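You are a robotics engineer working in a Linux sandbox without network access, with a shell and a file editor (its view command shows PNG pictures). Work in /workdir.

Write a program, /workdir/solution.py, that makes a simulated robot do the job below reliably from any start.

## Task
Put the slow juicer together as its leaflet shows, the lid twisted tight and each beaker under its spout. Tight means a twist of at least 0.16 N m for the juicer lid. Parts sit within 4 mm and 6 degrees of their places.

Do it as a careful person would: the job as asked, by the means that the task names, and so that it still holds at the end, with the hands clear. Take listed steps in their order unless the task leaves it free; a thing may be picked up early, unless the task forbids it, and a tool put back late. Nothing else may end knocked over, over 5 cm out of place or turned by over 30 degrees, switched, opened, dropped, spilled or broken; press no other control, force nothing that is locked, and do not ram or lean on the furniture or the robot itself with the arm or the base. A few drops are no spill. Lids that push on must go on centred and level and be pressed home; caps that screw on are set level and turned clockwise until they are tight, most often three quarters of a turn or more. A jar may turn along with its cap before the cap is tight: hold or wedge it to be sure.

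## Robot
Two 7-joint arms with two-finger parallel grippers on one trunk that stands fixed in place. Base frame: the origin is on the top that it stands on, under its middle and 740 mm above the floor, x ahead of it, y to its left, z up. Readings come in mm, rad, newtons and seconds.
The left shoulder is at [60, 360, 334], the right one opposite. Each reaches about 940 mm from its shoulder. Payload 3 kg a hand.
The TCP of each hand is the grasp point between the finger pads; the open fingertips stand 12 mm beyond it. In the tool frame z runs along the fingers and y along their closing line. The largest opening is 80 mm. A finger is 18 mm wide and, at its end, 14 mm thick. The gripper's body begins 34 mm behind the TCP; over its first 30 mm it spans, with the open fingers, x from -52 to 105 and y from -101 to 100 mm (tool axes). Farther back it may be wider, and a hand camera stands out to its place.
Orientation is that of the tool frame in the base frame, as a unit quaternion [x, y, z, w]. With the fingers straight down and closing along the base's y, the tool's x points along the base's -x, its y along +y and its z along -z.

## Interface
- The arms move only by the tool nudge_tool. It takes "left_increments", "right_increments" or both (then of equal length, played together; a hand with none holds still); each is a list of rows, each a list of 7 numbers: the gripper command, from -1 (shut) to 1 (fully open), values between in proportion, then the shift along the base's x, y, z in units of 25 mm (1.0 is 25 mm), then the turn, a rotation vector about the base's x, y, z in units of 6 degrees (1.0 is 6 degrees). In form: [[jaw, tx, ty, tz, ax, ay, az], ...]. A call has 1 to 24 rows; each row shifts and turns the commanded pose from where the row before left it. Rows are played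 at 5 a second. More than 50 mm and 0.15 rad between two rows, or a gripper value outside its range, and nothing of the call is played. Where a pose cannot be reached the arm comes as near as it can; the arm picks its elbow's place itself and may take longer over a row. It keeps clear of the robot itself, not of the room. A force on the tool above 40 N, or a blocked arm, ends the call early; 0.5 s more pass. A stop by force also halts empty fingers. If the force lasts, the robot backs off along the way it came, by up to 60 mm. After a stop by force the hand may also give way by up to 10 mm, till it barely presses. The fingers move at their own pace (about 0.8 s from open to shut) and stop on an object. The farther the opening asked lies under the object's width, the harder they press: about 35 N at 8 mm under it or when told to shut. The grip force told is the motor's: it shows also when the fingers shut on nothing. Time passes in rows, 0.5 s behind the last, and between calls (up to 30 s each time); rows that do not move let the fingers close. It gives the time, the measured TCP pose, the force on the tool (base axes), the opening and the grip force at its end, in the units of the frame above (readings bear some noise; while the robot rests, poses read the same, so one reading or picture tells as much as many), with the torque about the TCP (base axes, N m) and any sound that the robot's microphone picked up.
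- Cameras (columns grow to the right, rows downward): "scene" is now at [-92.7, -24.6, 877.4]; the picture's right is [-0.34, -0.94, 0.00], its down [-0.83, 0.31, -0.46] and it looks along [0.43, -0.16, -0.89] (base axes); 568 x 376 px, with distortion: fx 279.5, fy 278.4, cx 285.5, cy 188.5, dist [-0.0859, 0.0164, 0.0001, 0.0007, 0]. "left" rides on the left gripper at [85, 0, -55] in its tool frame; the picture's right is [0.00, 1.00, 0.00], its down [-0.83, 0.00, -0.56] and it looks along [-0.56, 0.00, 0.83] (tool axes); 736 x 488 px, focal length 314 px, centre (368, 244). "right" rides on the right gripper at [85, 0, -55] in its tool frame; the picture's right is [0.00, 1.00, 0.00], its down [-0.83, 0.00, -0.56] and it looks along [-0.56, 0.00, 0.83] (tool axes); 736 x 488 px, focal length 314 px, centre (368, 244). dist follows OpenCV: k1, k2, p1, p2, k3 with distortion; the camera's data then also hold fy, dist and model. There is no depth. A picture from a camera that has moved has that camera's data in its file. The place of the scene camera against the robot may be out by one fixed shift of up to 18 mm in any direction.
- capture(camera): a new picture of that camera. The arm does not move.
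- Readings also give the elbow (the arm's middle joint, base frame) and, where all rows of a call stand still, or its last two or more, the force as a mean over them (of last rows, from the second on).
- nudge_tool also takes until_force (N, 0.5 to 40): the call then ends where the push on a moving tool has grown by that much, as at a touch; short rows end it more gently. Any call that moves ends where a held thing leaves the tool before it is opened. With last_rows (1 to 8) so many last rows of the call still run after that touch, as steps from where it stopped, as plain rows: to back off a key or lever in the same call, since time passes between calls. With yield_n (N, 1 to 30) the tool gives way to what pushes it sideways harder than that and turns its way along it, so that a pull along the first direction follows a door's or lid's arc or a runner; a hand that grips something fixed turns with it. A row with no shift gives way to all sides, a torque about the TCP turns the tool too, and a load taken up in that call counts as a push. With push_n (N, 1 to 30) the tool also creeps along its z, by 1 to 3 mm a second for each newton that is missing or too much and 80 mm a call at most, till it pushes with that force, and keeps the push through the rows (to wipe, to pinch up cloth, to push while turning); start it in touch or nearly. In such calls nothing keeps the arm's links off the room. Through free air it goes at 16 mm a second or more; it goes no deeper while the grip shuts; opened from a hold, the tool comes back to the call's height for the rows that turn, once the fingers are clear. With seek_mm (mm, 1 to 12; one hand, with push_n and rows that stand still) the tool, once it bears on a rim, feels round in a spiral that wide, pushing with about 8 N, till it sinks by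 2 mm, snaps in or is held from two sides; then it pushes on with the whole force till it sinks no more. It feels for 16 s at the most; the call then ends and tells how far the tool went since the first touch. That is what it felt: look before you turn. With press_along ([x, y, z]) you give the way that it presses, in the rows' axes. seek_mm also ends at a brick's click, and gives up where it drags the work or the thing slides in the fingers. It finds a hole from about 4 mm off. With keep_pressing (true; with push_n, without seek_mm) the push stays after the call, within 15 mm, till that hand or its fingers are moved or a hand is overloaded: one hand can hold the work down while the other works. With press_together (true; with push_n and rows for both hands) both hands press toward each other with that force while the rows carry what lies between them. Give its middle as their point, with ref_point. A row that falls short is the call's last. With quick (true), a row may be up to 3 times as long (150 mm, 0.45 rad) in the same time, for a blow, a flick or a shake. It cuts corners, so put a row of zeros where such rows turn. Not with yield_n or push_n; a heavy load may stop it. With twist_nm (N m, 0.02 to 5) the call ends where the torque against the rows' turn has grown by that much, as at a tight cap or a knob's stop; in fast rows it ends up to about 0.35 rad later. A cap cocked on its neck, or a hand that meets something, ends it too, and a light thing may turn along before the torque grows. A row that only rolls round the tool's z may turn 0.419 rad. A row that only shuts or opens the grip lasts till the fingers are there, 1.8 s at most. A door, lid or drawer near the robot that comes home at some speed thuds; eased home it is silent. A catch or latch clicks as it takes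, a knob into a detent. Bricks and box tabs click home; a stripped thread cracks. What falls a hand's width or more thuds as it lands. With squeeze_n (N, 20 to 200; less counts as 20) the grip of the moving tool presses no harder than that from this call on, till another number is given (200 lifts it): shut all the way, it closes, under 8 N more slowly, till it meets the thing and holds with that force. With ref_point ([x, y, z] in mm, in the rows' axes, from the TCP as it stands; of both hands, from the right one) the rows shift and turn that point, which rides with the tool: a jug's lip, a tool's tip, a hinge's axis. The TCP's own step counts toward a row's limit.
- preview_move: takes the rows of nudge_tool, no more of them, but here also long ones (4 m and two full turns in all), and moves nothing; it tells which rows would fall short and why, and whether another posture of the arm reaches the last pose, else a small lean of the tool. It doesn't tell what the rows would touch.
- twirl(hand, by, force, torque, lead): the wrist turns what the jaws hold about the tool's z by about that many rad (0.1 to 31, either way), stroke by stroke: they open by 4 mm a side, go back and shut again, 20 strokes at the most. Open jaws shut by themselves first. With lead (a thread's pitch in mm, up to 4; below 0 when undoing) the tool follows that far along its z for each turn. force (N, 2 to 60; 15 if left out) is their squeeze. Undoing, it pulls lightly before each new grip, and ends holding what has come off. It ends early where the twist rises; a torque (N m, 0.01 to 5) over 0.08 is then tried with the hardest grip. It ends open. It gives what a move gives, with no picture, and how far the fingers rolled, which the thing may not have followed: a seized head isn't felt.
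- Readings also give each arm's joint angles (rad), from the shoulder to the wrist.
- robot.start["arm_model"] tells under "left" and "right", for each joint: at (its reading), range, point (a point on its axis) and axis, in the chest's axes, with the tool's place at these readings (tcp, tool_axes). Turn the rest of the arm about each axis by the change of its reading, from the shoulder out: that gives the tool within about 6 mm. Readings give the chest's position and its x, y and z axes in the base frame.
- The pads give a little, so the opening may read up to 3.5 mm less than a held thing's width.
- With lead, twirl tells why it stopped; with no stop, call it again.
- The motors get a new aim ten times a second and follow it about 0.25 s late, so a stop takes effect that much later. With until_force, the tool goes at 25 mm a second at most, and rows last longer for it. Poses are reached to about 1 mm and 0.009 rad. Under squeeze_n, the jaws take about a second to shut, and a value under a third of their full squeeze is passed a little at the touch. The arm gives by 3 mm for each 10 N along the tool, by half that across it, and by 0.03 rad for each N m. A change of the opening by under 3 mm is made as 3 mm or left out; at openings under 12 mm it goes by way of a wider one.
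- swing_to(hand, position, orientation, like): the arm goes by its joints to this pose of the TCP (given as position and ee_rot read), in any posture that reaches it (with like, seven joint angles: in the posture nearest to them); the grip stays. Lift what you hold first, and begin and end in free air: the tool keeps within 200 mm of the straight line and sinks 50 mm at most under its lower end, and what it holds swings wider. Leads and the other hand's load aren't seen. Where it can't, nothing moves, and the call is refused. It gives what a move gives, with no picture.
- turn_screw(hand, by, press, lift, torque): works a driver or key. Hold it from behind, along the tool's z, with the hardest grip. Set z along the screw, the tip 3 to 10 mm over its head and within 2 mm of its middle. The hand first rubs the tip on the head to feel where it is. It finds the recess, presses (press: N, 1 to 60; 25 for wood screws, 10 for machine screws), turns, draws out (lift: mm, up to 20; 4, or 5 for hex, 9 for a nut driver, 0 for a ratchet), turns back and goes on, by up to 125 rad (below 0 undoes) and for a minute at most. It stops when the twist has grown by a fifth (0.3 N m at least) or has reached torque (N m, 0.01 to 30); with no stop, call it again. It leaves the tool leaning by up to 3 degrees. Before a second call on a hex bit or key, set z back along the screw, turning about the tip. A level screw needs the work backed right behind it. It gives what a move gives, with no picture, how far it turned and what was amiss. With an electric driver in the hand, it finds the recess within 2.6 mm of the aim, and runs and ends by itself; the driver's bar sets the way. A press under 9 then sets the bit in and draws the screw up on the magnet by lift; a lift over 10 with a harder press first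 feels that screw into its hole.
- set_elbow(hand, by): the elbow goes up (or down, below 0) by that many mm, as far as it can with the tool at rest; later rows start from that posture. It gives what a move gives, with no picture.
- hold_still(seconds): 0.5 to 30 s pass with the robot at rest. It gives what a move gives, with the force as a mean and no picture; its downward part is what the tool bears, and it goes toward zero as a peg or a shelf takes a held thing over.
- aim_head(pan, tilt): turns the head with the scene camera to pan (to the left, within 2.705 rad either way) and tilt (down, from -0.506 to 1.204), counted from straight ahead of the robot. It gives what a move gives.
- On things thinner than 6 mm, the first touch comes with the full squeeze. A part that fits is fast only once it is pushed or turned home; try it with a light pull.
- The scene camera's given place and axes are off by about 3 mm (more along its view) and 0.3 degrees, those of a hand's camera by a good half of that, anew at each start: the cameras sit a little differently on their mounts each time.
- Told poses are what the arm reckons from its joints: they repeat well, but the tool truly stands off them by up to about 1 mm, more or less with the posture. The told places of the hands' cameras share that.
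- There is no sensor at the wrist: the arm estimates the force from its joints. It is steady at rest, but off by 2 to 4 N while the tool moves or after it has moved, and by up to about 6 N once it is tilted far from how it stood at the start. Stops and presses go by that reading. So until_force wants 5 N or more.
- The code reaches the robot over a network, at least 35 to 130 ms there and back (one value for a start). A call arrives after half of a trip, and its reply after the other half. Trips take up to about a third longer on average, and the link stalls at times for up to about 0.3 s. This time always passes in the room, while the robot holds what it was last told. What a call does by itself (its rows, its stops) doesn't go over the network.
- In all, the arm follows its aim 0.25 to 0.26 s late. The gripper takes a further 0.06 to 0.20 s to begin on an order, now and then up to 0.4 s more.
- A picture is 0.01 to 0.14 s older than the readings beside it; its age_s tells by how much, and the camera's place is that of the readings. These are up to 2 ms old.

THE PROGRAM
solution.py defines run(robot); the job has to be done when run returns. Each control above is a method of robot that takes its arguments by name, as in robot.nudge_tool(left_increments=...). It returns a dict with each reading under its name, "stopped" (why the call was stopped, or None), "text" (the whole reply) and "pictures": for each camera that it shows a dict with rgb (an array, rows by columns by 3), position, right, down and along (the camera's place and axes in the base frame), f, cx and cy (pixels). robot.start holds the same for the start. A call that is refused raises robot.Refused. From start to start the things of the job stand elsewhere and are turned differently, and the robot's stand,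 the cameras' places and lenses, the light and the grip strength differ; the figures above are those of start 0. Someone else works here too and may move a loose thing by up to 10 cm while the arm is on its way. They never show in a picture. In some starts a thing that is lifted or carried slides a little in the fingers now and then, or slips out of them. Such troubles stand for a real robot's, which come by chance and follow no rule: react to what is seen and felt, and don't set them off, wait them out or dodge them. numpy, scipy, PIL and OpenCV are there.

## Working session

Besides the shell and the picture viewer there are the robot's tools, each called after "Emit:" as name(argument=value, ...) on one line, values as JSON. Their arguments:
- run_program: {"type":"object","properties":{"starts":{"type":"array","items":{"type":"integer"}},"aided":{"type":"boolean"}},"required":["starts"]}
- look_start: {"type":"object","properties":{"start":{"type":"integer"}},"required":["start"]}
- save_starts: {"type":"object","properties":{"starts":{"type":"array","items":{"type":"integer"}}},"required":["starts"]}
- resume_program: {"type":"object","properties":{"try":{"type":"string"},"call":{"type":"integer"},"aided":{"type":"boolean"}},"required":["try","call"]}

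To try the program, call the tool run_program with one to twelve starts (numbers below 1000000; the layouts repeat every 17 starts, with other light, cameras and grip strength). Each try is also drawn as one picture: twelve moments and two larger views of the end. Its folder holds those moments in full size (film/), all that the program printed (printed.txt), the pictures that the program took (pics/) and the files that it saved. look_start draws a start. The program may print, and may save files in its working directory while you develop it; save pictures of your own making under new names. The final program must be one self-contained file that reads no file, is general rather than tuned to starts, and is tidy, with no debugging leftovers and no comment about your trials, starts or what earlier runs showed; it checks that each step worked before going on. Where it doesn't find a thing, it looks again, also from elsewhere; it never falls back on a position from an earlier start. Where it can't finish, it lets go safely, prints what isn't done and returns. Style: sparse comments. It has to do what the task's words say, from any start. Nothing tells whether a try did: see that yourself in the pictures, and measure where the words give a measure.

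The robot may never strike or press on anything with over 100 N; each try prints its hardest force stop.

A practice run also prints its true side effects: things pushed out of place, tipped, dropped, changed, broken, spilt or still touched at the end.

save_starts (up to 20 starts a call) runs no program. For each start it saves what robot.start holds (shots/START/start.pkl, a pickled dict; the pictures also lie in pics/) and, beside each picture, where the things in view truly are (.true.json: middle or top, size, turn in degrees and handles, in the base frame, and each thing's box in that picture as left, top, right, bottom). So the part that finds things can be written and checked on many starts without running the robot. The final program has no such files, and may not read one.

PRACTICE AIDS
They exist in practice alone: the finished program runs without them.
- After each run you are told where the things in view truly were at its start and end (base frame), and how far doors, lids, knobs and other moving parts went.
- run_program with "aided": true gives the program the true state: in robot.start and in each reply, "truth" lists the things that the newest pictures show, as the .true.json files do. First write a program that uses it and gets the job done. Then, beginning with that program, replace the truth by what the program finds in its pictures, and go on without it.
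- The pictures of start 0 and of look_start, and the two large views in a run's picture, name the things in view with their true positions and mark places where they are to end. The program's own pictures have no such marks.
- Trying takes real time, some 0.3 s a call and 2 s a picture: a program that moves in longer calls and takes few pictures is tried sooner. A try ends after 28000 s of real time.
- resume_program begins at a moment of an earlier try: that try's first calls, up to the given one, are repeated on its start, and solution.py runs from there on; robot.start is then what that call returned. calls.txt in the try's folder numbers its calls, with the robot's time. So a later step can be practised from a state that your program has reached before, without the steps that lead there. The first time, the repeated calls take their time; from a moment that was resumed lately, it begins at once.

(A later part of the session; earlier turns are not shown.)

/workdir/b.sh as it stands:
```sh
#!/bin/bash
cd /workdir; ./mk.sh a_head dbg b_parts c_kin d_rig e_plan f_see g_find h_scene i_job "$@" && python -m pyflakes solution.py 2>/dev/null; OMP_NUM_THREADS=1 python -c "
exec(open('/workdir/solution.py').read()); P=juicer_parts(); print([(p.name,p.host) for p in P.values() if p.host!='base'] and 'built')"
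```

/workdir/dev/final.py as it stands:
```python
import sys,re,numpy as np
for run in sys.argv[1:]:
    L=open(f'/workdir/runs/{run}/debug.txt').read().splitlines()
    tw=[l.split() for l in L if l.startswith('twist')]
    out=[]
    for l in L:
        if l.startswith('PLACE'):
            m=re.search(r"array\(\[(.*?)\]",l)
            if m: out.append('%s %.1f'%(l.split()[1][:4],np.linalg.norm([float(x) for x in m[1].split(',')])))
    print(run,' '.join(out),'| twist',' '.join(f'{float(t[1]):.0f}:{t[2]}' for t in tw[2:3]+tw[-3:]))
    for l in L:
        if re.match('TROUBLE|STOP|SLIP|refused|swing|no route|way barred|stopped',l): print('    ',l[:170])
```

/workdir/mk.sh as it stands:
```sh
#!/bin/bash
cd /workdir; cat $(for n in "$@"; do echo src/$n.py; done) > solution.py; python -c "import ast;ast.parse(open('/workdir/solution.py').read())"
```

View /workdir/runs/067_start68/film.png

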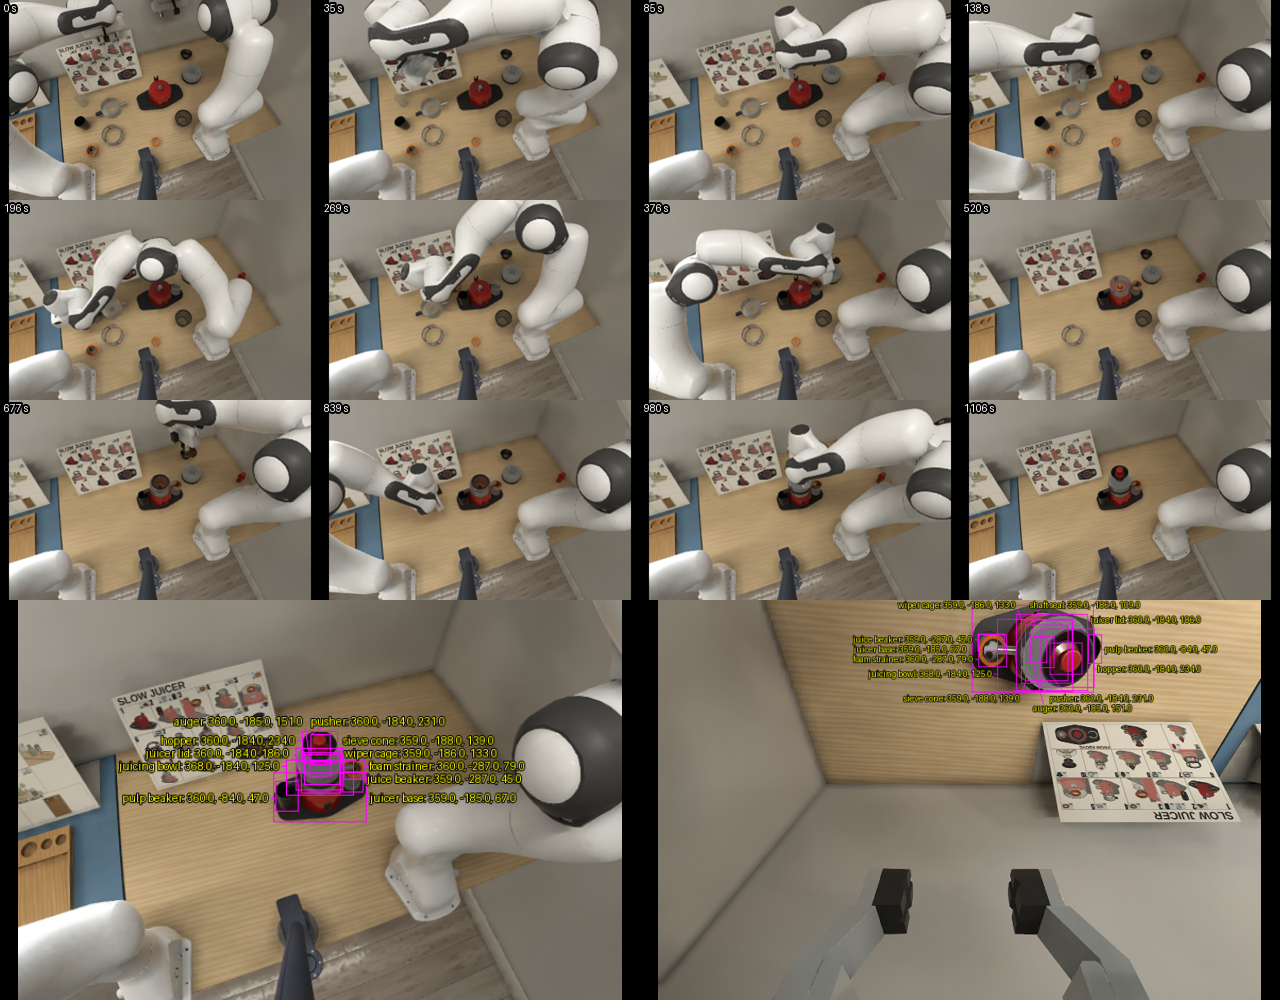

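```bash
cd /workdir && ./b.sh && wc -l solution.py && grep -n "cage" src/b_parts* src/h_scene* src/e_plan* | head -20; sed -n '/^def juicer_parts/,/^# ---/p' /tmp/solution_067.py | head -120
```

```text
built
2228 solution.py
src/b_parts.py:122:        Part("cage",
def juicer_parts():
    """The base, then the parts in the order of the leaflet."""
    some, wide = (0, 15, -15), (0, 15, -15, 30, -30, 45, -45)
    from_top, from_foot = (-45, -52, -38, 62, -70, -88, 88), (-88, 88, -110, 110, 130)
    beaker = ((88, 27.2, (Grip("across", 63, 58.5, 21, from_top), Grip("across", 35, 56, 23, from_foot))),
              (180, 78, (Grip("across", 65, 56, 23, (-38, -45)),)))
    return {part.name: part for part in (
        Part("base",
             (Body(((65.8, 7), (66, 69.5), (59.6, 99.8), (14.6, 99.5), (14.2, 114), (0, 114))),),
             ((0, 0, 67, 100), (0, 0, 16, 134), (0, 69, 13, 123), (95, 0, 52, 10), (-95, 0, 52, 10)),
             ("red", 40, 100),
             lines=mirrored(((25, 77.1, 7), (112, 56.6, 7))) + mirrored(((141.5, 0, 7), (141.5, 22, 7))),
             marks=tuple(("black", *line) for x in (1, -1)
                         for line in (((8 * x, 70, 104), (8 * x, 70, 119)), ((95 * x, 0, 7), (135 * x, 0, 7)))),
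             period=2 * np.pi),
        Part("juice",
             (Body(((27.2, 1), (29.8, 76.3), (26.8, 76.3), (24.3, 4.4)), False),),
             ((0, 0, 30, 76),), ("glass", 14, 4), (102, 0, 7),
             (Grip("across", 62, 58.5, 21, wide), Grip("across", 72, 3, 20, wide, 28.2)), fallen=beaker),
        Part("pulp",
             (Body(((0, 1), (27.1, 1.5), (29.7, 80.3), (26.7, 80.3), (24.6, 4), (0, 4))),),
             ((0, 0, 30, 80),), ("black", 18, 80.3), (-102, 0, 7),
             (Grip("across", 66, 58.5, 21, wide), Grip("across", 76, 3, 20, wide, 28.2)), fallen=beaker),
        Part("strainer",
             (Body(((20, 1), (23, 16), (29.7, 16.6), (29.7, 24), (22.1, 24), (22.5, 16))),),
             ((0, 0, 30, 24),), ("orange", 26, 24), (102, 0, 67),
             (Grip("across", 28, 58.8, 21, some), Grip("across", 26, 7.6, 14, wide, 26)), host="juice",
             fallen=((78, 37, ()), (180, 24, (Grip("across", 25, 42, 30, (-32, -28), release=30, slack=6),)))),
        Part("bowl",
             (Body(((16.4, 1), (57.6, 0.6), (57.6, 50), (54.7, 50.2), (55, 4), (16.5, 4)), False),
              Body(((10, 58), (10, 96)), True, (0, 0, 13), rot(1, -np.pi / 2)),
              Body(((7, 58), (7, 96)), True, (0, 0, 13), rot(1, np.pi / 2))),
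             ((0, 0, 59, 50), (0, 67, 9, 30), (81, 0, 20, 26), (-81, 0, 20, 26)),
             ("grey", 35, 4), (0, 0, 100),
             (Grip("across", 41, 3.2, 24, some, 56.2), Grip("across", 44, 3.2, 24, wide, 56.2)),
             lines=tuple(((x, y, z), (x, 73, 29.7)) for x in (4, -4) for y, z in ((58, 29.7), (73, 1))),
             marks=(("black", (-72, 0, 13), (-96, 0, 13)), ("orange", (0, 64, 25), (0, 73, 25))), period=2 * np.pi),
        Part("seal",
             (hoop(16.8, 24.7, 0.4, 9),),
             ((0, 0, 25, 9),), ("orange", 21, 9), (0, 0, 104),
             (Grip("soft", 13.5, 49.4, 19, release=6), Grip("across", 14, 7, 10, wide, 20.7))),
        Part("cage",
             (hoop(48.4, 52.1, 46.6, 58), hoop(48.6, 52, 0.2, 8)),
             ((0, 0, 53, 58),), ("grey", 50.2, 58), (0, 0, 104),
             (Grip("inside", 58, 70.5, 22, some), Grip("across", 58, 3.7, 22, wide, 50.2)),
             lines=mirrored(((5, 50, 10), (5, 50, 45))) + mirrored(((50, 5, 10), (50, 5, 45))),
             marks=(("orange", (0, 50, 12), (0, 50, 42)), ("orange", (0, -50, 12), (0, -50, 42))),
             period=np.pi, host="bowl"),
        Part("sieve",
             (Body(((26.5, 0.5), (31.7, 0.5), (31.3, 10.5), (43, 60), (45.1, 60.5), (45.2, 69.8), (41, 70),
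                    (40.9, 60.2), (27.5, 10.3), (26.5, 0.5))),),
             ((0, 0, 46, 70),), ("black", 43, 70), (0, 0, 104),
             (Grip("inside", 69, 53.5, 22, some), Grip("across", 71, 4.2, 22, wide, 43.1)), host="seal",
             fallen=((76.5, 30.7, (Grip("inside", 69, 53.5, 22, (-35, -28, -45, 45)),
                                   Grip("across", 14, 64, 16, (-95, 110, 125)))),
                     (180, 70, (Grip("across", 70, 63.5, 16, (-38, -45)),)))),
        Part("auger",
             (Body(((0, 0), (19.7, 0), (20.9, 52.1), (11.8, 60.1), (11.9, 74.1), (0, 74))),),
             ((0, 0, 28, 60), (0, 0, 13, 74)), ("brown", 7, 74), (0, 0, 114),
             (Grip("knob", 73, 23.4, 28), Grip("knob", 73, 23.4, 28, wide)),
             fallen=((83, 21.5, (Grip("knob", 73, 23.4, 28, from_top),
                                 Grip("across", 35, 48, 30, from_foot, slack=11))),)),
        Part("lid",
             (Body(((0, 0), (61.4, 0.5), (61.7, 13.9), (56, 14), (58.7, 52.4), (19, 52.4), (19, 50.7))),
              Body(((21.9, 53), (21.9, 91.7), (18.9, 92.2), (18.9, 53)), False)),
             ((0, 0, 62, 53), (0, 0, 22, 92)), ("grey", 42, 52.4), (0, 0, 140),
             (Grip("across", 77, 42.6, 28), Grip("across", 77, 42.6, 28, wide)), host="bowl"),
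        Part("hopper",
             (Body(((22.9, 0.4), (26, 0.4), (26, 16), (41.7, 36), (38.7, 36.4), (25.3, 19.1), (19, 18.5), (19.4, 16.5),
                    (22.9, 16), (22.9, 0.4))),),
             ((0, 0, 42, 36),), ("black", 39, 35), (0, 0, 216),
             (Grip("inside", 22, 8.8, 9, some), Grip("inside", 22, 8.8, 9, (30, -30))), host="lid",
             fallen=((66, 23.6, (Grip("inside", 22, 8.8, 9, (-12, -20, -30, 30)),
                                 Grip("across", 14, 52, 24, (100, 115)))),
                     (82, 36.5, ()), (180, 36, (Grip("across", 38, 52, 24, (-34, -30)),)))),
        Part("pusher",
             (Body(((0, 0), (17.1, 1.6), (17.2, 46), (22.9, 46.3), (22.9, 49.4), (11.7, 51.9), (11.7, 69), (15.6, 70),
                    (15.6, 80.9), (0, 82))),),
             ((0, 0, 23, 52), (0, 0, 16, 82)), ("red", 8, 82), (0, 0, 190),
             (Grip("knob", 78, 29.2, 28, wide),), host="lid",
             fallen=((82.6, 16.8, (Grip("knob", 78, 29.2, 28, from_top), Grip("across", 32, 34.4, 30, from_foot))),)))}


def squashed(part, direction, share):
    """A soft part as it looks between the fingers."""
    axes = np.eye(3) - (1 - share) * np.outer(direction, direction)
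    return replace(part, bodies=tuple(replace(body, axes=axes) for body in part.bodies))


def toppled(part, lean, height, grips):
    """A part upside down, or on its side with its top toward +x."""
    axes = rot(1, lean * DEG)
    if lean == 180:
        colour, radius, level = part.patch
        lying = Pose(part.height * UP, axes)
        return replace(part, bodies=tuple(replace(body, section=tuple((r, part.height - h) for r, h in body.section))
                                          for body in part.bodies),
                       patch=(colour, radius, part.height - level), lying=lying,
                       grips=(*grips, replace(grips[0], tilts=(0, 15, -15))))
    lying = Pose(at_height(-part.height / 2 * axes[:, 2], height), axes)
    middles = lying.point(np.outer((0.25, 0.5, 0.75), part.height * UP))
    return replace(part, bodies=tuple(replace(body, origin=lying.position, axes=axes) for body in part.bodies),
                   posts=tuple((x, 0, part.radius + 2, z + part.radius) for x, _, z in middles),
                   period=2 * np.pi, grips=grips, lying=lying)


def opaque(part):
    return replace(part, bodies=tuple(replace(body, opaque=True) for body in part.bodies))


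def bulk(part):
    """A part as the full cylinders that cover it."""
    return replace(part, bodies=tuple(Body(((0, 0), (r, 0), (r, top), (0, top)), True, (x, y, 0))
                                      for x, y, r, top in part.posts))


def joined(base, fitted):
    """The base and what is fitted to it (poses in its frame) as one part."""
    bodies, patch = [], base.patch
    for part, pose in fitted.items():
```

Emit:
run_program(starts=[59,68], aided=true)

```text
start 59: the program ran to its end; ended at 819 s after 648 calls; force stops 0; side effects: none; picture: runs/068_start59/film.png
truly, at the start (base frame, mm): juicer base middle [372.0, -85.0, 67.0], turned -90.0 degrees; juice beaker middle [378.0, 430.0, 38.0], turned -124.0 degrees; foam strainer middle [225.0, 379.0, 12.0], turned 19.0 degrees; pulp beaker middle [477.0, 399.0, 40.0], turned 5.0 degrees; shaft seal middle [295.0, 119.0, 5.0], turned -79.0 degrees; wiper cage middle [169.0, 231.0, 29.0], turned -32.0 degrees; pusher middle [198.0, -272.0, 41.0], turned -98.0 degrees; sieve cone middle [172.0, -59.0, 35.0], turned -123.0 degrees; auger middle [259.0, -431.0, 37.0], turned -180.0 degrees; juicing bowl middle [421.0, 196.0, 25.0], turned -87.0 degrees; hopper middle [501.0, -437.0, 18.0], turned -21.0 degrees; juicer lid middle [565.0, -260.0, 46.0], turned -151.0 degrees; juicer leaflet middle [636.0, 185.0, 133.0], turned -90.0 degrees
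truly, at the end (base frame, mm): juicer base middle [372.0, -85.0, 67.0], turned -90.0 degrees; juice beaker middle [373.0, -187.0, 45.0], turned -34.0 degrees; foam strainer middle [373.0, -187.0, 79.0], turned -74.0 degrees; pulp beaker middle [373.0, 16.0, 47.0], turned -24.0 degrees; shaft seal middle [372.0, -86.0, 109.0], turned -164.0 degrees; wiper cage middle [372.0, -85.0, 133.0], turned -89.0 degrees; pusher middle [373.0, -85.0, 231.0], turned -23.0 degrees; sieve cone middle [373.0, -86.0, 139.0], turned -92.0 degrees; auger middle [372.0, -85.0, 151.0], turned 148.0 degrees; juicing bowl middle [381.0, -84.0, 125.0], turned -91.0 degrees; hopper middle [374.0, -85.0, 234.0], turned 75.0 degrees; juicer lid middle [373.0, -84.0, 186.0], turned -168.0 degrees
bowl: it slipped out of the fingers
seal: it slipped out of the fingers
the juicer is assembled

start 68: the program ran to its end; ended at 1069 s after 839 calls; force stops 0; side effects: none; picture: runs/068_start68/film.png
truly, at the start (base frame, mm): juicer base middle [359.0, -185.0, 67.0], turned -90.0 degrees; juice beaker middle [476.0, 270.0, 38.0], turned -67.0 degrees; foam strainer middle [169.0, 264.0, 12.0], turned -3.0 degrees; pulp beaker middle [323.0, 280.0, 40.0], turned 107.0 degrees; shaft seal middle [107.0, -72.0, 5.0], turned 42.0 degrees; wiper cage middle [210.0, 137.0, 29.0], turned -166.0 degrees; sieve cone middle [165.0, -249.0, 35.0], turned -173.0 degrees; juicing bowl middle [383.0, 113.0, 25.0], turned -85.0 degrees; hopper middle [607.0, -465.0, 18.0], turned 50.0 degrees; juicer lid middle [437.0, -428.0, 46.0], turned 122.0 degrees; juicer leaflet middle [636.0, 85.0, 133.0], turned -90.0 degrees
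truly, at the end (base frame, mm): juicer base middle [359.0, -185.0, 67.0], turned -90.0 degrees; juice beaker middle [359.0, -288.0, 45.0], turned 39.0 degrees; foam strainer middle [359.0, -289.0, 79.0], turned -153.0 degrees; pulp beaker middle [359.0, -84.0, 47.0], turned -164.0 degrees; shaft seal middle [360.0, -184.0, 109.0], turned 57.0 degrees; wiper cage middle [362.0, -185.0, 133.0], turned 89.0 degrees; pusher middle [361.0, -184.0, 231.0], turned -36.0 degrees; sieve cone middle [359.0, -183.0, 139.0], turned -129.0 degrees; auger middle [359.0, -185.0, 151.0], turned 90.0 degrees; juicing bowl middle [368.0, -184.0, 125.0], turned -91.0 degrees; hopper middle [360.0, -185.0, 234.0], turned 19.0 degrees; juicer lid middle [360.0, -184.0, 186.0], turned 59.0 degrees
strainer: a swing of the left arm stopped (left hand): the held thing left the tool; the commanded pose is now the measured one
strainer: it slipped out of the fingers
strainer: it slipped out of the fingers
bowl: it slipped out of the fingers
the juicer is assembled
```

```bash
cd /workdir && python - <<'EOF'
L=[l.split() for l in open('runs/066_start59/calls.txt')]
t0=0;out=[]
for n,t,_,name in L:
    t=float(t); out.append(f"{n}{name[0].upper() if name[0]!='n' else 'n'}{t-t0:.1f}"); t0=t
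print(' '.join(out))
EOF
ls runs/066_start59/pics | head -8; ls runs/066_start59/pics | wc -l; python dev/final.py 068_start59 068_start68
```

```text
1S2.1 2S2.2 3C0.1 4S1.4 5C0.1 6S1.5 7S1.4 8C0.0 9S2.0 10S1.9 11C0.0 12S2.6 13S2.6 14C0.0 15S2.0 16S1.9 17C0.1 18S1.4 19C0.1 20S1.5 21S1.4 22C0.1 23S1.9 24S1.9 25C0.0 26S2.7 27S2.5 28C0.1 29S2.0 30S2.0 31S15.4 32C0.1 33S1.8 34S1.7 35C0.1 36S2.0 37S2.0 38C0.1 39S1.5 40S1.1 41S1.6 42S1.6 43C0.0 44S2.9 45S1.6 46S1.6 47S1.6 48S1.8 49S2.0 50C0.0 51S1.8 52S1.8 53C0.1 54S2.0 55S2.0 56C0.0 57S2.4 58S2.2 59S2.3 60S2.3 61C0.0 62S3.3 63S1.9 64n0.7 65S2.9 66P0.0 67C0.1 68n4.5 69C0.0 70n2.5 71C0.0 72n1.6 73n1.6 74n1.4 75C0.0 76n1.7 77S0.8 78n1.4 79S0.8 80n1.4 81S0.8 82n1.4 83S0.8 84n1.3 85S0.9 86n1.3 87S0.8 88n1.4 89S0.8 90n1.4 91S0.8 92n1.4 93S0.8 94n1.3 95S0.8 96n1.4 97S0.8 98n1.3 99S0.8 100n1.3 101S0.8 102n1.4 103S0.8 104n1.3 105S0.8 106n1.3 107S0.8 108P0.1 109C0.0 110n6.5 111C0.0 112n1.0 113n0.8 114n0.7 115n2.0 116n0.8 117n0.9 118n1.6 119C0.0 120n1.2 121n1.7 122S1.6 123S1.6 124S2.2 125S1.4 126P0.1 127C0.1 128n5.2 129C0.1 130n2.4 131C0.1 132n1.6 133n1.5 134n1.4 135C0.1 136n3.0 137S0.8 138n2.9 139S0.9 140P0.0 141C0.1 142n6.4 143C0.0 144n0.9 145n0.8 146n0.7 147n2.0 148n0.8 149n1.0 150n1.5 151C0.1 152n1.3 153S2.5 154S1.6 155n0.8 156S1.7 157S1.6 158S1.6 159P0.1 160C0.0 161n4.5 162C0.1 163n2.4 164C0.1 165n1.8 166n1.6 167n1.3 168C0.1 169n2.0 170S1.0 171n1.6 172S0.9 173n1.4 174S0.9 175n1.4 176S0.9 177n1.5 178S0.8 179n1.8 180S0.9 181n1.8 182S1.0 183n1.4 184S0.8 185n1.4 186S0.8 187P0.1 188C0.0 189n3.7 190C0.0 191n1.0 192n0.7 193n0.8 194n2.6 195n0.7 196n1.0 197n1.6 198C0.0 199n0.8 200S3.0 201S2.1 202n1.3 203S2.6 204P0.1 205C0.1 206n4.5 207C0.1 208n2.4 209C0.1 210n1.8 211n1.6 212n1.3 213C0.1 214n2.1 215S1.0 216n1.9 217S0.9 218n1.9 219S0.8 220P0.1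 221C0.0 222n1.6 223C0.1 224n0.9 225n0.8 226n0.8 227n3.4 228n0.8 229n0.9 230n1.6 231C0.1 232n0.8 233S3.8 234n0.8 235S1.7 236S1.5 237S1.4 238P0.1 239C0.0 240n4.5 241C0.1 242n2.4 243C0.1 244n1.6 245n1.5 246n1.4 247C0.1 248n1.6 249S0.8 250n1.1 251S0.8 252n1.2 253S0.8 254n1.1 255S0.8 256n1.2 257S0.8 258n1.1 259S0.8 260n1.2 261S0.8 262n1.3 263S0.8 264n1.8 265S0.8 266P0.1 267C0.0 268n1.6 269C0.0 270n1.0 271n3.8 272n0.8 273n1.8 274n1.5 275C0.1 276n0.8 277n2.1 278S1.6 279P0.1 280C0.1 281n4.5 282C0.0 283n2.5 284C0.1 285n5.6 286n1.6 287n1.5 288C0.0 289n2.0 290S0.8 291n1.8 292S0.8 293n1.8 294S1.0 295n1.7 296S0.9 297P0.1 298C0.1 299n1.6 300C0.1 301n1.0 302n0.7 303n0.8 304n4.0 305n0.8 306n5.6 307n1.2 308n0.8 309n1.5 310n1.0 311n1.2 312n1.6 313C0.0 314n0.8 315S2.5 316S1.8 317n1.4 318S1.7 319S1.8 320P0.0 321C0.1 322n4.5 323C0.0 324n2.5 325C0.0 326n5.6 327n1.6 328n1.3 329C0.1 330n2.0 331S0.7 332n1.8 333S0.9 334n1.2 335S1.1 336P0.0 337C0.1 338n1.6 339C0.1 340n1.0 341n0.7 342n4.4 343n0.8 344n5.5 345n1.3 346n0.7 347n1.0 348n0.7 349n1.0 350n1.7 351C0.1 352n0.8 353n9.0 354S2.5 355P0.1 356C0.0 357n4.5 358C0.1 359n0.9 360n1.3 361n10.9 362S2.2 363S2.2 364P0.1 365C0.1 366n4.5 367C0.0 368n2.4 369C0.1 370n1.2 371n1.6 372n1.3 373C0.1 374n1.6 375S0.8 376n1.3 377S0.8 378n1.2 379S0.7 380n1.2 381S0.7 382n1.4 383S0.7 384n1.2 385S0.7 386n1.4 387S0.8 388n1.3 389S0.8 390n1.4 391S0.7 392n1.4 393S0.7 394n1.4 395S0.8 396n1.3 397S0.8 398n1.4 399S0.7 400n1.4 401S0.8 402n1.3 403S0.8 404n1.4 405S0.8 406P0.0 407C0.1 408n5.3 409n2.2 410n0.8 411n0.9 412n2.6 413n1.7 414S2.2 415P0.1 416C0.1 417n4.5 418C0.0 419n2.4 420C0.1 421n1.2 422n1.6 423n1.3 424C0.1 425n2.7 426S1.0 427n1.2 428S0.8 429n1.2 430S0.8 431n1.1 432S0.8 433n1.2 434S0.7 435P0.1 436C0.1 437n1.6 438C0.0 439n1.0 440n2.8 441n0.7 442n1.0 443n0.7 444n0.8 445n1.3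 446n0.7 447n1.0 448n0.7 449n0.8 450n1.2 451n0.8 452n0.9 453n0.8 454n0.8 455n1.9 456n1.2 457n0.8 458n0.9 459n0.7 460n1.3 461n0.7 462n0.8 463n0.8 464n0.7 465n1.3 466n0.7 467n1.0 468n0.8 469n0.7 470n2.2 471n0.7 472n1.0 473n1.6 474C0.0 475n0.8 476S3.2 477S1.5 478S1.5 479S1.6 480n1.0 481S2.4 482P0.0 483C0.1 484n4.5 485C0.1 486n2.4 487C0.1 488n1.8 489n1.5 490n1.4 491C0.0 492n1.9 493S1.0 494n1.5 495S1.0 496n1.5 497S0.8 498n1.6 499S0.7 500n1.6 501S0.8 502n1.1 503S0.8 504n1.2 505S0.7 506n1.6 507S0.8 508n1.6 509S0.8 510n1.5 511S0.9 512P0.1 513C0.0 514n1.7 515C0.0 516n1.1 517n0.7 518n0.8 519n4.0 520n1.6 521n1.5 522n1.6 523n1.6 524n1.5 525n1.6 526n1.5 527n1.0 528n1.0 529n0.9 530n1.0 531n0.9 532n1.0 533n1.5 534n0.8 535n0.9 536n1.6 537C0.1 538n0.8 539n2.1 540S2.3 541P0.1 542C0.1 543n4.4 544C0.1 545n2.4 546C0.1 547n5.6 548n1.6 549n1.3 550C0.1 551n1.8 552S0.8 553n1.3 554S0.8 555n1.4 556S0.8 557n1.3 558S0.8 559n1.4 560S0.7 561n1.2 562S0.8 563n1.1 564S0.8 565n1.2 566S0.7 567P0.1 568C0.1 569n1.5 570C0.1 571n0.9 572n0.8 573n0.7 574n2.3 575n0.8 576n1.5 577n1.3 578C0.1 579n0.8 580S3.0 581S1.9 582n1.0 583S1.4 584S1.3 585S1.3 586P0.0 587C0.1 588n4.5 589C0.0 590n2.5 591C0.0 592n1.2 593n1.6 594n1.4 595C0.0 596n3.1 597S0.8 598n2.5 599S0.9 600n2.5 601S1.0 602n2.4 603S1.3 604n1.5 605S0.9 606n1.5 607S0.8 608n1.6 609S0.8 610n1.5 611S0.8 612P0.1 613C0.0 614n1.7 615C0.1 616n1.0 617n0.8 618n0.7 619n4.9 620n0.7 621n1.0 622n1.6 623C0.0 624n0.8 625S2.2 626S2.1 627S1.6 628C0.1 629S2.4
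000_left.json
000_left.png
000_right.json
000_right.png
000_scene.json
000_scene.png
003_left.json
003_left.png
212
068_start59 juic 1.0 pulp 1.4 stra 1.0 bowl 1.7 seal 0.5 cage 1.0 siev 1.0 auge 0.0 lid 1.4 hopp 2.0 push 1.0 | twist 60:-0.03 180:0.11 188:0.46 196:0.16
     STOP nudge_tool {} [[-1.0, 0.0, 0.0, 0.9500013212815912, 0.0, 0.0, 0.0]] stopped in row 4 (left hand): the held thing left the tool; the commanded pose is now the measure
     SLIP bowl 0.0 33.7 [412.4 195.9 140.7] ('truly', array([-279.4,   46.3, -100. ]), -3.0)
     TROUBLE bowl it slipped out of the fingers
     SLIP seal 41.2 0.0 [371.9 -85.5 164.4] ('truly', array([0. , 0. , 0.5]), -74.0)
     TROUBLE seal it slipped out of the fingers
068_start68 juic 0.0 pulp 1.0 stra 2.0 bowl 1.6 seal 1.5 cage 2.0 siev 1.4 auge 0.0 lid 1.4 hopp 1.0 push 2.2 | twist 60:0.17 180:0.42 188:0.86 196:0.66
     STOP swing_to {'hand': 'left', 'position': [265.380317592963, -96.85751521438286, 177.40213570156297], 'like': [0.9663366212087998, 0.11352959448877196, 0.187876847083091
     swing stopped left [0.9870024659065998, 0.06289719586657898, 0.15790763531231838, 2.443010579820343, -0.06311601233319945, 0.657377562021213, -0.10838372833124615] [0.966
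     TROUBLE strainer a swing of the left arm stopped (left hand): the held thing left the tool; the commanded pose is now the measured one
     SLIP strainer 34.5 0.1 [266.  -97.1 149.1] ('truly', array([-190.,  -94.,  -66.]), -174.0)
     TROUBLE strainer it slipped out of the fingers
     STOP nudge_tool {} [[-1.0, 0.0, 0.0, 0.9499999934496519, 0.0, 0.0, 0.0]] stopped in row 4 (left hand): the held thing left the tool; the commanded pose is now the measure
     SLIP strainer 37.5 0.1 [264.8 -96.1 139.9] ('truly', array([-187.,  -94.,  -66.]), 176.0)
     TROUBLE strainer it slipped out of the fingers
     STOP nudge_tool {} [[-1.0, 0.0, 0.0, 0.9500027362396559, 0.0, 0.0, 0.0]] stopped in row 4 (left hand): the held thing left the tool; the commanded pose is now the measure
     SLIP bowl 0.0 22.1 [376.6 112.  140.7] ('truly', array([-295.5,   17.3,  -98. ]), 4.0)
     TROUBLE bowl it slipped out of the fingers
```

```bash
cd /workdir && sed -n 533,726p /tmp/solution_067.py
```

```text
# ---------------------------------------------------------------- moving

NOTHING = np.zeros((0, 4))
LAST_STRETCH = 45.0
# Swings stay above every loose part, wherever it may have been moved to.
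BLANKET = (300.0, 0.0, 3000.0, 100.0)


class Rig:
    """The robot's controls, with planning round what is known of the room."""

    def __init__(self, robot, parts):
        self.robot, self.parts = robot, parts
        self.state = robot.start
        self.room = Room()
        self.jaw = {hand: 80.0 for hand in HANDS}
        self.load = {hand: NOTHING for hand in HANDS}
        self.aim = {hand: self.pose(hand) for hand in HANDS}
        self.failed = []
        self.random = np.random.default_rng(0)

    def read(self, hand, name):
        return np.array(self.state[f"{hand}_{name}"], float)

    def pose(self, hand):
        return Pose(self.read(hand, "position"), Rotation.from_quat(self.read(hand, "ee_rot")).as_matrix())

    def joints(self, hand):
        return self.read(hand, "joint angles")

    def call(self, control, **arguments):
        try:
            reply = getattr(self.robot, control)(**arguments)
        except self.robot.Refused as refused:
            raise Refusal(str(refused)) from refused
        if "left_position" in reply:
            self.state = reply
        return reply

    def rows(self, hand, start, goal, step, turn_step=0.14):
        shift, turn = goal.position - start.position, vector_of(goal.axes @ start.axes.T)
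        count = int(max(1, np.ceil(norm(shift) / step), np.ceil(norm(turn) / turn_step)))
        return [[self.jaw[hand] / 40 - 1, *(shift / count / 25).tolist(), *(turn / count / (6 * DEG)).tolist()]] * count

    def in_reach(self, hand, *goals):
        """Whether the robot can move the tool straight from one pose to the next."""
        rows = [row for a, b in zip((self.aim[hand], *goals), goals) for row in self.rows(hand, a, b, 25)]
        return f"{hand} hand would fall short" not in self.call("preview_move", **{f"{hand}_increments": rows[:24]})

    def glide(self, hand, goal, step=40.0, turn_step=0.14, **options):
        """Moves the tool in a straight line. Returns why it stopped early, or None."""
        rows = self.rows(hand, self.aim[hand], goal, step, turn_step)
        for done in range(0, len(rows), 24):
            stopped = self.call("nudge_tool", **{f"{hand}_increments": rows[done:done + 24]}, **options)["stopped"]
            if stopped:
                break
        now = self.pose(hand)
        astray = norm(now.position - goal.position) > 6 or norm(vector_of(now.axes @ goal.axes.T)) > 0.05
        self.aim[hand] = now if stopped or astray or "push_n" in options else goal
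        return stopped

    def lift(self, hand, by, **options):
        return self.glide(hand, self.aim[hand].raised(by), **options)

    def set_jaws(self, hand, opening, squeeze=200):
        self.jaw[hand] = float(np.clip(opening, 0, 80))
        self.glide(hand, self.aim[hand], squeeze_n=squeeze)
        return float(self.read(hand, "opening"))

    def posts(self, parts):
        return [post for part in parts if part.pose for post in part.standing_posts()]

    def free(self, hand, q):
        """Free distance of postures on a swing."""
        tips = np.vstack([finger_spheres(self.read(hand, "opening")), self.load[hand]])
        posts = [BLANKET] + [post for post in self.posts(self.parts) if post[3] > BLANKET[3]]
        gap = clearance(self.room, hand, q, self.joints(other_hand(hand)), tips, posts)
        return np.where(joint_room(q) > 0.015, gap, -100.0)

    def passable(self, hand, a, b):
        """Whether a plain swing of the joints from a to b is clear and stays near the straight line."""
        t = np.linspace(0, 1, int(np.abs(b - a).max() / 0.05) + 3)[:, None]
        q = a + t * (b - a)
        origins, axes = frames(hand, q)
        tcp = origins[:, 7]
        if norm(tcp - tcp[0] - t * (tcp[-1] - tcp[0])).max() > 170 or tcp[:, 2].min() < min(tcp[[0, -1], 2]) - 35:
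            return False
        if axes[:, 7, 2, 2].max() > max(-0.4, axes[[0, -1], 7, 2, 2].max() + 0.15):
            return False
        gap = self.free(hand, q)
        ramp = 30 * np.abs(b - a).max()
        needed = np.minimum(20, np.minimum(gap[0] - 2 + ramp * t[:, 0], gap[-1] - 2 + ramp * (1 - t[:, 0])))
        return bool((gap >= needed).all())

    def route(self, hand, start, goal):
        """Postures to swing through, found with two growing trees."""
        if self.passable(hand, start, goal):
            return [goal]
        trees = [[[start]], [[goal]]]
        ceiling = max(tool_pose(hand, q).position[2] for q in (start, goal)) + (30 if len(self.load[hand]) else 1000)
        for attempt in range(900):
            start_or_goal = (start, goal)[attempt % 2]
            between = start + self.random.random() * (goal - start) if attempt % 3 else start_or_goal
            q = between + self.random.random() * 0.7 * (PARKED - between)
            q += self.random.normal(0, 0.1 + attempt / 800, 7)
            if self.free(hand, q[None])[0] < 21 or tool_pose(hand, q).position[2] > ceiling + attempt / 2:
                continue
            joined = []
            for tree in trees:
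                near = sorted(tree, key=lambda path: norm(path[-1] - q) + 0.5 * len(path))[:3]
                path = next((path for path in near if self.passable(hand, path[-1], q)), None)
                if path:
                    tree.append(path + [q])
                    joined.append(path)
            if len(joined) == 2:
                return joined[0][1:] + [q] + joined[1][::-1]
        return None

    def swing(self, hand, start, goal, longest=1.4):
        """Swings along one leg of a route, in pieces so short that the robot seeks no way of its own."""
        tool, middle = tool_pose(hand, goal), (start + goal) / 2
        length = max(np.abs(goal - start).max(), norm(vector_of(tool.axes @ tool_pose(hand, start).axes.T)))
        loaded = len(self.load[hand]) > 0
        if length > min(longest, 0.35 if loaded else 0.5 if min(start[5], goal[5]) < 0.35 else np.inf):
            return self.swing(hand, start, middle, longest) and self.swing(hand, middle, goal, longest)
        # A load goes at a slow pace wherever the elbow has room to stray; the swing then only restores the posture.
        if loaded and self.room.gap(*link_spheres(hand, np.array([start, goal]))).min() > 60:
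            stopped = self.glide(hand, tool, step=18, turn_step=0.08)
            if stopped:
                raise Trouble(f"the {hand} arm {stopped}")
        try:
            reply = self.call("swing_to", hand=hand, position=tool.position.tolist(), like=goal.tolist(),
                              orientation=Rotation.from_matrix(tool.axes).as_quat().tolist())
        except Refusal:
            return length > 0.2 and self.swing(hand, start, goal, length * 0.7)
        self.aim[hand] = self.pose(hand) if reply["stopped"] else tool
        if reply["stopped"]:
            raise Trouble(f"a swing of the {hand} arm {reply['stopped']}")
        return posture_gap(hand, self.joints(hand), goal) < 50

    def travel(self, hand, goal):
        """Goes to a posture. Returns whether the arm got there."""
        for _ in range(3):
            route = self.route(hand, self.joints(hand), goal)
            if route is None:
                return False
            if all(self.swing(hand, self.joints(hand), q) for q in route):
                return True
        return False

    def comfortable(self, hand, tool):
        """The free postures for a tool pose, the most comfortable first."""
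        q = postures(hand, tool)
        q = q[joint_room(q) > 0.05]
        if len(q):
            q = q[self.free(hand, q) > 15]
        return q[np.argsort(awkwardness(hand, q) + 0.1 * norm(q - self.joints(hand)))] if len(q) else q

    def reach(self, hand, tool):
        return any(self.travel(hand, q) for q in self.comfortable(hand, tool)[:2])

    def enter(self, way):
        """Goes to the top of a way down. Returns whether the way can be taken from there."""
        if self.travel(way.hand, way.top) and self.in_reach(way.hand, way.bend, way.tool.raised(-3)):
            return True
        self.failed.append((way.hand, way.tool))
        return False

    def distrust(self, hand, tool):
        """How often a way to about this tool pose has failed."""
        return sum(apart(tried, tool) < 25 and norm(vector_of(tried.axes @ tool.axes.T)) < 0.45
                   for which, tried in self.failed if which == hand)

    def rise_clear(self, hand):
        """Raises a hand straight up, till it and its load are over what stands round them."""
        tool = self.pose(hand)
        bottom = lowest(placed_spheres(tool, np.vstack([(0, 0, 0, 15), self.load[hand]])))
        tops = [top for x, y, radius, top in self.posts(self.parts) if norm(tool.position[:2] - (x, y)) < radius + 110]
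        rise = max(tops + [BLANKET[3]]) + 25 - bottom
        if rise > 10:
            self.lift(hand, rise, step=15)

    def park(self, hand):
        """Takes an arm to its rest; where no swing leads there, from higher up and with the tool more upright."""
        for _ in range(3):
            if posture_gap(hand, self.joints(hand), PARKED) < 50 or self.travel(hand, PARKED):
                return
            tool = self.pose(hand).raised(50)
            righting = turn_of(0.3 * np.cross(UP, tool.axes[:, 2]))
            self.glide(hand, Pose(tool.position, righting @ tool.axes), until_force=10)
        raise Trouble(f"the {hand} arm found no way to its rest")


# ---------------------------------------------------------------- choosing how to take and set down a part
```

```bash
cd /workdir && cat > solution.py <<'EOF'
def run(robot):
    print(robot.start["stopped"])
    print(robot.start["text"][:1500])
EOF
```

```text
(no output)
```

Emit:
resume_program(try="066_start59", call=533, aided=true)

```text
start 59: the program ran to its end; ended at 699 s after 0 calls; force stops 1, the hardest at 40 N; side effects: jc lid is still touched; picture: runs/069_start59/film.png
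truly, at the start (base frame, mm): juicer base middle [372.0, -85.0, 67.0], turned -90.0 degrees; juice beaker middle [378.0, 430.0, 38.0], turned -124.0 degrees; foam strainer middle [225.0, 379.0, 12.0], turned 19.0 degrees; pulp beaker middle [477.0, 399.0, 40.0], turned 5.0 degrees; shaft seal middle [295.0, 119.0, 5.0], turned -79.0 degrees; wiper cage middle [169.0, 231.0, 29.0], turned -32.0 degrees; pusher middle [198.0, -272.0, 41.0], turned -98.0 degrees; sieve cone middle [172.0, -59.0, 35.0], turned -123.0 degrees; auger middle [259.0, -431.0, 37.0], turned -180.0 degrees; juicing bowl middle [421.0, 196.0, 25.0], turned -87.0 degrees; hopper middle [501.0, -437.0, 18.0], turned -21.0 degrees; juicer lid middle [565.0, -260.0, 46.0], turned -151.0 degrees; juicer leaflet middle [636.0, 185.0, 133.0], turned -90.0 degrees
truly, at the end (base frame, mm): juicer base middle [372.0, -85.0, 67.0], turned -90.0 degrees; juice beaker middle [373.0, -187.0, 45.0], turned -19.0 degrees; foam strainer middle [372.0, -188.0, 79.0], turned -72.0 degrees; pulp beaker middle [371.0, 17.0, 47.0], turned -25.0 degrees; shaft seal middle [372.0, -86.0, 109.0], turned -169.0 degrees; wiper cage middle [371.0, -86.0, 133.0], turned -88.0 degrees; pusher middle [198.0, -272.0, 41.0], turned -98.0 degrees; sieve cone middle [372.0, -86.0, 139.0], turned -92.0 degrees; auger middle [372.0, -85.0, 151.0], turned -31.0 degrees; juicing bowl middle [381.0, -84.0, 125.0], turned -92.0 degrees; hopper middle [501.0, -437.0, 18.0], turned -21.0 degrees; juicer lid middle [373.0, -84.0, 186.0], turned -167.0 degrees; juicer leaflet middle [636.0, 185.0, 133.0], turned -90.0 degrees
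None
time: 698.7
left_position: [397.3, 359.9, 671.2]
left_ee_rot: [-0.001, 1.0, 0.0, 0.001]
left_force: [0.4, -2.3, -1.2]
left_torque: [0.19, 0.05, -0.01]
left_opening: 33.3
left_grasp_force: 0.1
left_joint angles: [-0.01, -0.478, 0.005, 1.649, 0.003, 1.97, -0.002]
left_elbow: [-12.1, 358.8, 653.1]
right_position: [372.1, -84.3, 216.0]
right_ee_rot: [0.003, 1.0, 0.001, -0.001]
right_force: [-2.1, 3.1, 3.5]
right_torque: [-0.29, -0.09, 0.1]
right_opening: 42.6
right_grasp_force: 24.3
right_joint angles: [0.021, -0.272, 0.724, 2.632, 0.272, 0.733, 0.527]
right_elbow: [34.0, -305.8, 654.9]
right joints allow a turn about the tool's z of: [2.094, -4.363]
chest position: [-0.0, 0.1, 333.9]
chest axes: [[1.0, 0.0, 0.0001], [0.0, 1.0, 0.0], [-0.0001, 0.0, 1.0]]
head pan, tilt: [0.031, 1.087]
stops so far: 1, the hardest at 40 N
```

Emit:
resume_program(try="066_start59", call=413, aided=true)

```text
start 59: the program ran to its end; ended at 562 s after 0 calls; force stops 1, the hardest at 40 N; side effects: none; picture: runs/070_start59/film.png
truly, at the start (base frame, mm): juicer base middle [372.0, -85.0, 67.0], turned -90.0 degrees; juice beaker middle [378.0, 430.0, 38.0], turned -124.0 degrees; foam strainer middle [225.0, 379.0, 12.0], turned 19.0 degrees; pulp beaker middle [477.0, 399.0, 40.0], turned 5.0 degrees; shaft seal middle [295.0, 119.0, 5.0], turned -79.0 degrees; wiper cage middle [169.0, 231.0, 29.0], turned -32.0 degrees; pusher middle [198.0, -272.0, 41.0], turned -98.0 degrees; sieve cone middle [172.0, -59.0, 35.0], turned -123.0 degrees; auger middle [259.0, -431.0, 37.0], turned -180.0 degrees; juicing bowl middle [421.0, 196.0, 25.0], turned -87.0 degrees; hopper middle [501.0, -437.0, 18.0], turned -21.0 degrees; juicer lid middle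 [565.0, -260.0, 46.0], turned -151.0 degrees; juicer leaflet middle [636.0, 185.0, 133.0], turned -90.0 degrees
truly, at the end (base frame, mm): juicer base middle [372.0, -85.0, 67.0], turned -90.0 degrees; juice beaker middle [373.0, -187.0, 45.0], turned -19.0 degrees; foam strainer middle [372.0, -188.0, 79.0], turned -72.0 degrees; pulp beaker middle [371.0, 17.0, 47.0], turned -25.0 degrees; shaft seal middle [372.0, -86.0, 109.0], turned -170.0 degrees; wiper cage middle [372.0, -85.0, 133.0], turned -90.0 degrees; pusher middle [198.0, -272.0, 41.0], turned -98.0 degrees; sieve cone middle [372.0, -86.0, 139.0], turned -93.0 degrees; auger middle [239.0, 80.0, 37.0], turned 47.0 degrees; juicing bowl middle [380.0, -85.0, 125.0], turned -90.0 degrees; hopper middle [501.0, -437.0, 18.0], turned -21.0 degrees; juicer lid middle [565.0, -260.0, 46.0], turned -151.0 degrees; juicer leaflet middle [636.0, 185.0, 133.0], turned -90.0 degrees
None
time: 562.1
left_position: [238.4, 81.5, 215.7]
left_ee_rot: [0.382, 0.915, 0.048, -0.119]
left_force: [-0.3, -2.0, -0.8]
left_mean force: [-0.07, -1.88, -0.98]
left_torque: [0.11, -0.09, 0.0]
left_opening: 51.1
left_grasp_force: 0.0
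left_joint angles: [0.52, -0.375, 0.471, 2.714, 0.244, 1.04, -0.002]
left_elbow: [-0.1, 351.0, 655.0]
right_position: [396.5, -359.7, 671.2]
right_ee_rot: [-0.002, 1.0, 0.0, 0.001]
right_force: [-0.6, 0.1, -0.2]
right_mean force: [-0.65, 0.11, -0.28]
right_torque: [-0.01, -0.17, 0.0]
right_opening: 59.6
right_grasp_force: 0.1
right_joint angles: [-0.002, -0.482, 0.002, 1.651, 0.0, 1.969, -0.005]
right_elbow: [-13.0, -359.9, 651.9]
left joints allow a turn about the tool's z of: [3.84, -2.618]
chest position: [-0.0, 0.1, 333.9]
chest axes: [[1.0, 0.0, 0.0], [0.0, 1.0, 0.0], [0.0, 0.0, 1.0]]
head pan, tilt: [0.031, 1.087]
stops so far: 1, the hardest at 40 N
```

```bash
cd /workdir && cat > solution.py <<'EOF'
def run(robot):
    print(robot.start["stopped"])
    print([l for l in robot.start["text"].splitlines() if "stop" in l or "_force" in l or "_position" in l])
EOF
python - <<'EOF'
L=[l.split() for l in open('/workdir/runs/068_start59/calls.txt')]
t0=0;out=[]
for n,t,_,name in L[:420]:
    t=float(t); out.append(f"{n}{name[0].upper() if name[0]!='n' else 'n'}{t-t0:.1f}"); t0=t
print(' '.join(out[60:]))
EOF
```

```text
61S1.9 62n0.8 63S2.8 64P0.1 65C0.0 66n4.5 67C0.1 68n2.4 69C0.0 70n1.7 71n1.5 72n1.4 73C0.0 74n1.5 75S0.8 76n1.2 77S0.8 78n1.2 79S0.8 80n1.2 81S0.8 82n1.2 83S0.8 84n1.2 85S0.8 86n1.2 87S0.8 88n1.1 89S0.9 90n1.1 91S0.9 92n1.1 93S0.9 94S1.1 95S1.0 96n1.4 97S0.7 98n1.4 99S0.8 100n1.3 101S0.8 102n1.4 103S0.7 104n1.4 105S0.7 106n1.4 107S0.8 108n1.3 109S0.8 110P0.1 111C0.0 112n6.6 113C0.1 114n1.0 115n0.7 116n1.9 117n0.7 118n1.0 119n1.5 120C0.1 121n1.2 122n1.5 123S1.5 124S1.6 125S1.5 126S1.5 127P0.1 128C0.0 129n4.5 130C0.1 131n2.4 132C0.1 133n1.6 134n1.5 135n1.4 136C0.0 137n3.0 138S0.8 139n3.0 140S0.8 141P0.0 142C0.1 143n6.4 144C0.1 145n0.9 146n0.7 147n0.8 148n1.9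 149n0.8 150n1.0 151n1.5 152C0.1 153n1.3 154S2.5 155S1.6 156n0.7 157S1.8 158S2.4 159S1.7 160P0.1 161C0.0 162n5.3 163C0.0 164n2.5 165C0.0 166n1.8 167n1.6 168n1.3 169C0.1 170n2.1 171S1.0 172n1.4 173S0.9 174n1.3 175S1.0 176n1.3 177S0.9 178n1.6 179S0.7 180n1.8 181S0.9 182n1.7 183S1.1 184n1.3 185S0.9 186n1.9 187S0.8 188P0.1 189C0.0 190n3.6 191C0.1 192n0.9 193n2.6 194n0.8 195n1.0 196n1.5 197C0.1 198n0.8 199S3.0 200S2.0 201n1.1 202S2.7 203P0.0 204C0.1 205n4.5 206C0.1 207n2.5 208C0.0 209n1.8 210n1.6 211n1.4 212C0.1 213S1.8 214C0.0 215S1.9 216S1.8 217C0.1 218n2.8 219S1.6 220S1.6 221P0.0 222C0.1 223n4.5 224C0.0 225n2.5 226C0.1 227n2.1 228n1.6 229n1.3 230C0.1 231n2.1 232S0.8 233n1.9 234S0.8 235n1.8 236S1.1 237P0.1 238C0.0 239n1.6 240C0.1 241n0.9 242n0.8 243n0.7 244n3.5 245n0.8 246n1.1 247n1.6 248C0.0 249n0.8 250S3.7 251n0.8 252S2.4 253S1.7 254P0.0 255C0.1 256n5.2 257C0.1 258n2.4 259C0.1 260n1.2 261n1.5 262n1.4 263C0.1 264n1.5 265S1.0 266n1.1 267S0.9 268n1.1 269S0.8 270n1.2 271S0.9 272n1.1 273S1.1 274n1.2 275S1.1 276n1.2 277S0.8 278n1.2 279S0.8 280P0.1 281C0.0 282n1.5 283C0.1 284n0.8 285S1.3 286C0.1 287n2.1 288S2.0 289S1.9 290P0.1 291C0.0 292n4.6 293C0.0 294n2.5 295C0.1 296n5.6 297n1.5 298n1.4 299C0.1 300n1.9 301S0.8 302n1.8 303S0.8 304n1.7 305S0.9 306n1.8 307S0.9 308P0.1 309C0.0 310n1.6 311C0.1 312n1.0 313n0.7 314n0.8 315n4.0 316n0.8 317n5.6 318n1.2 319n0.8 320n1.9 321n1.0 322n1.2 323n1.6 324C0.0 325n0.8 326S2.4 327S1.7 328n0.9 329S1.7 330S1.8 331P0.0 332C0.1 333n4.5 334C0.0 335n2.5 336C0.0 337n5.6 338n1.6 339n1.4 340C0.0 341n2.2 342S1.0 343n1.9 344S0.9 345n1.9 346S0.9 347P0.0 348C0.1 349n1.6 350C0.1 351n1.0 352n0.7 353n0.8 354n4.4 355n0.7 356n5.6 357n1.2 358n0.8 359n0.9 360n0.8 361n1.0 362n1.5 363C0.1 364n0.8 365n9.1 366S2.5 367P0.1 368C0.1 369n4.4 370C0.1 371n2.4 372C0.1 373n1.2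 374n1.5 375n1.5 376C0.1 377n1.6 378S0.8 379n1.3 380S0.8 381n1.6 382S0.9 383n1.3 384S0.9 385n1.4 386S0.9 387n1.4 388S0.8 389n1.7 390S0.9 391n1.5 392S0.9 393n1.5 394S0.8 395P0.1 396C0.0 397n5.4 398n2.1 399n0.8 400n0.9 401n2.6 402n2.0 403S2.1 404P0.0 405C0.1 406n4.5 407C0.0 408n2.5 409C0.0 410n1.2 411n1.6 412n1.3 413C0.1 414n2.0 415S0.9 416n1.4 417S0.8 418n1.3 419S0.9 420n1.4
```

Emit:
resume_program(try="066_start59", call=276, aided=true)

```text
start 59: the program ran to its end; ended at 362 s after 0 calls; force stops 1, the hardest at 40 N; side effects: none; picture: runs/071_start59/film.png
truly, at the start (base frame, mm): juicer base middle [372.0, -85.0, 67.0], turned -90.0 degrees; juice beaker middle [378.0, 430.0, 38.0], turned -124.0 degrees; foam strainer middle [225.0, 379.0, 12.0], turned 19.0 degrees; pulp beaker middle [477.0, 399.0, 40.0], turned 5.0 degrees; shaft seal middle [295.0, 119.0, 5.0], turned -79.0 degrees; wiper cage middle [169.0, 231.0, 29.0], turned -32.0 degrees; pusher middle [198.0, -272.0, 41.0], turned -98.0 degrees; sieve cone middle [172.0, -59.0, 35.0], turned -123.0 degrees; auger middle [259.0, -431.0, 37.0], turned -180.0 degrees; juicing bowl middle [421.0, 196.0, 25.0], turned -87.0 degrees; hopper middle [501.0, -437.0, 18.0], turned -21.0 degrees; juicer lid middle [565.0, -260.0, 46.0], turned -151.0 degrees; juicer leaflet middle [636.0, 185.0, 133.0], turned -90.0 degrees
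truly, at the end (base frame, mm): juicer base middle [372.0, -85.0, 67.0], turned -90.0 degrees; juice beaker middle [373.0, -187.0, 45.0], turned -19.0 degrees; foam strainer middle [372.0, -188.0, 79.0], turned -72.0 degrees; pulp beaker middle [371.0, 17.0, 47.0], turned -25.0 degrees; shaft seal middle [372.0, -86.0, 109.0], turned -170.0 degrees; wiper cage middle [169.0, 231.0, 29.0], turned -32.0 degrees; pusher middle [198.0, -272.0, 41.0], turned -98.0 degrees; sieve cone middle [172.0, -59.0, 35.0], turned -123.0 degrees; auger middle [259.0, -431.0, 37.0], turned -180.0 degrees; juicing bowl middle [380.0, -85.0, 125.0], turned -90.0 degrees; hopper middle [501.0, -437.0, 18.0], turned -21.0 degrees; juicer lid middle [565.0, -260.0, 46.0], turned -151.0 degrees; juicer leaflet middle [636.0, 185.0, 133.0], turned -90.0 degrees
None
['left_position: [396.6, 359.4, 671.3]', 'left_force: [-0.4, -1.5, 0.2]', 'left_grasp_force: 0.0', 'right_position: [371.8, -86.9, 201.0]', 'right_force: [0.3, 0.3, -1.8]', 'right_grasp_force: 0.0', 'stops so far: 1, the hardest at 40 N']
```

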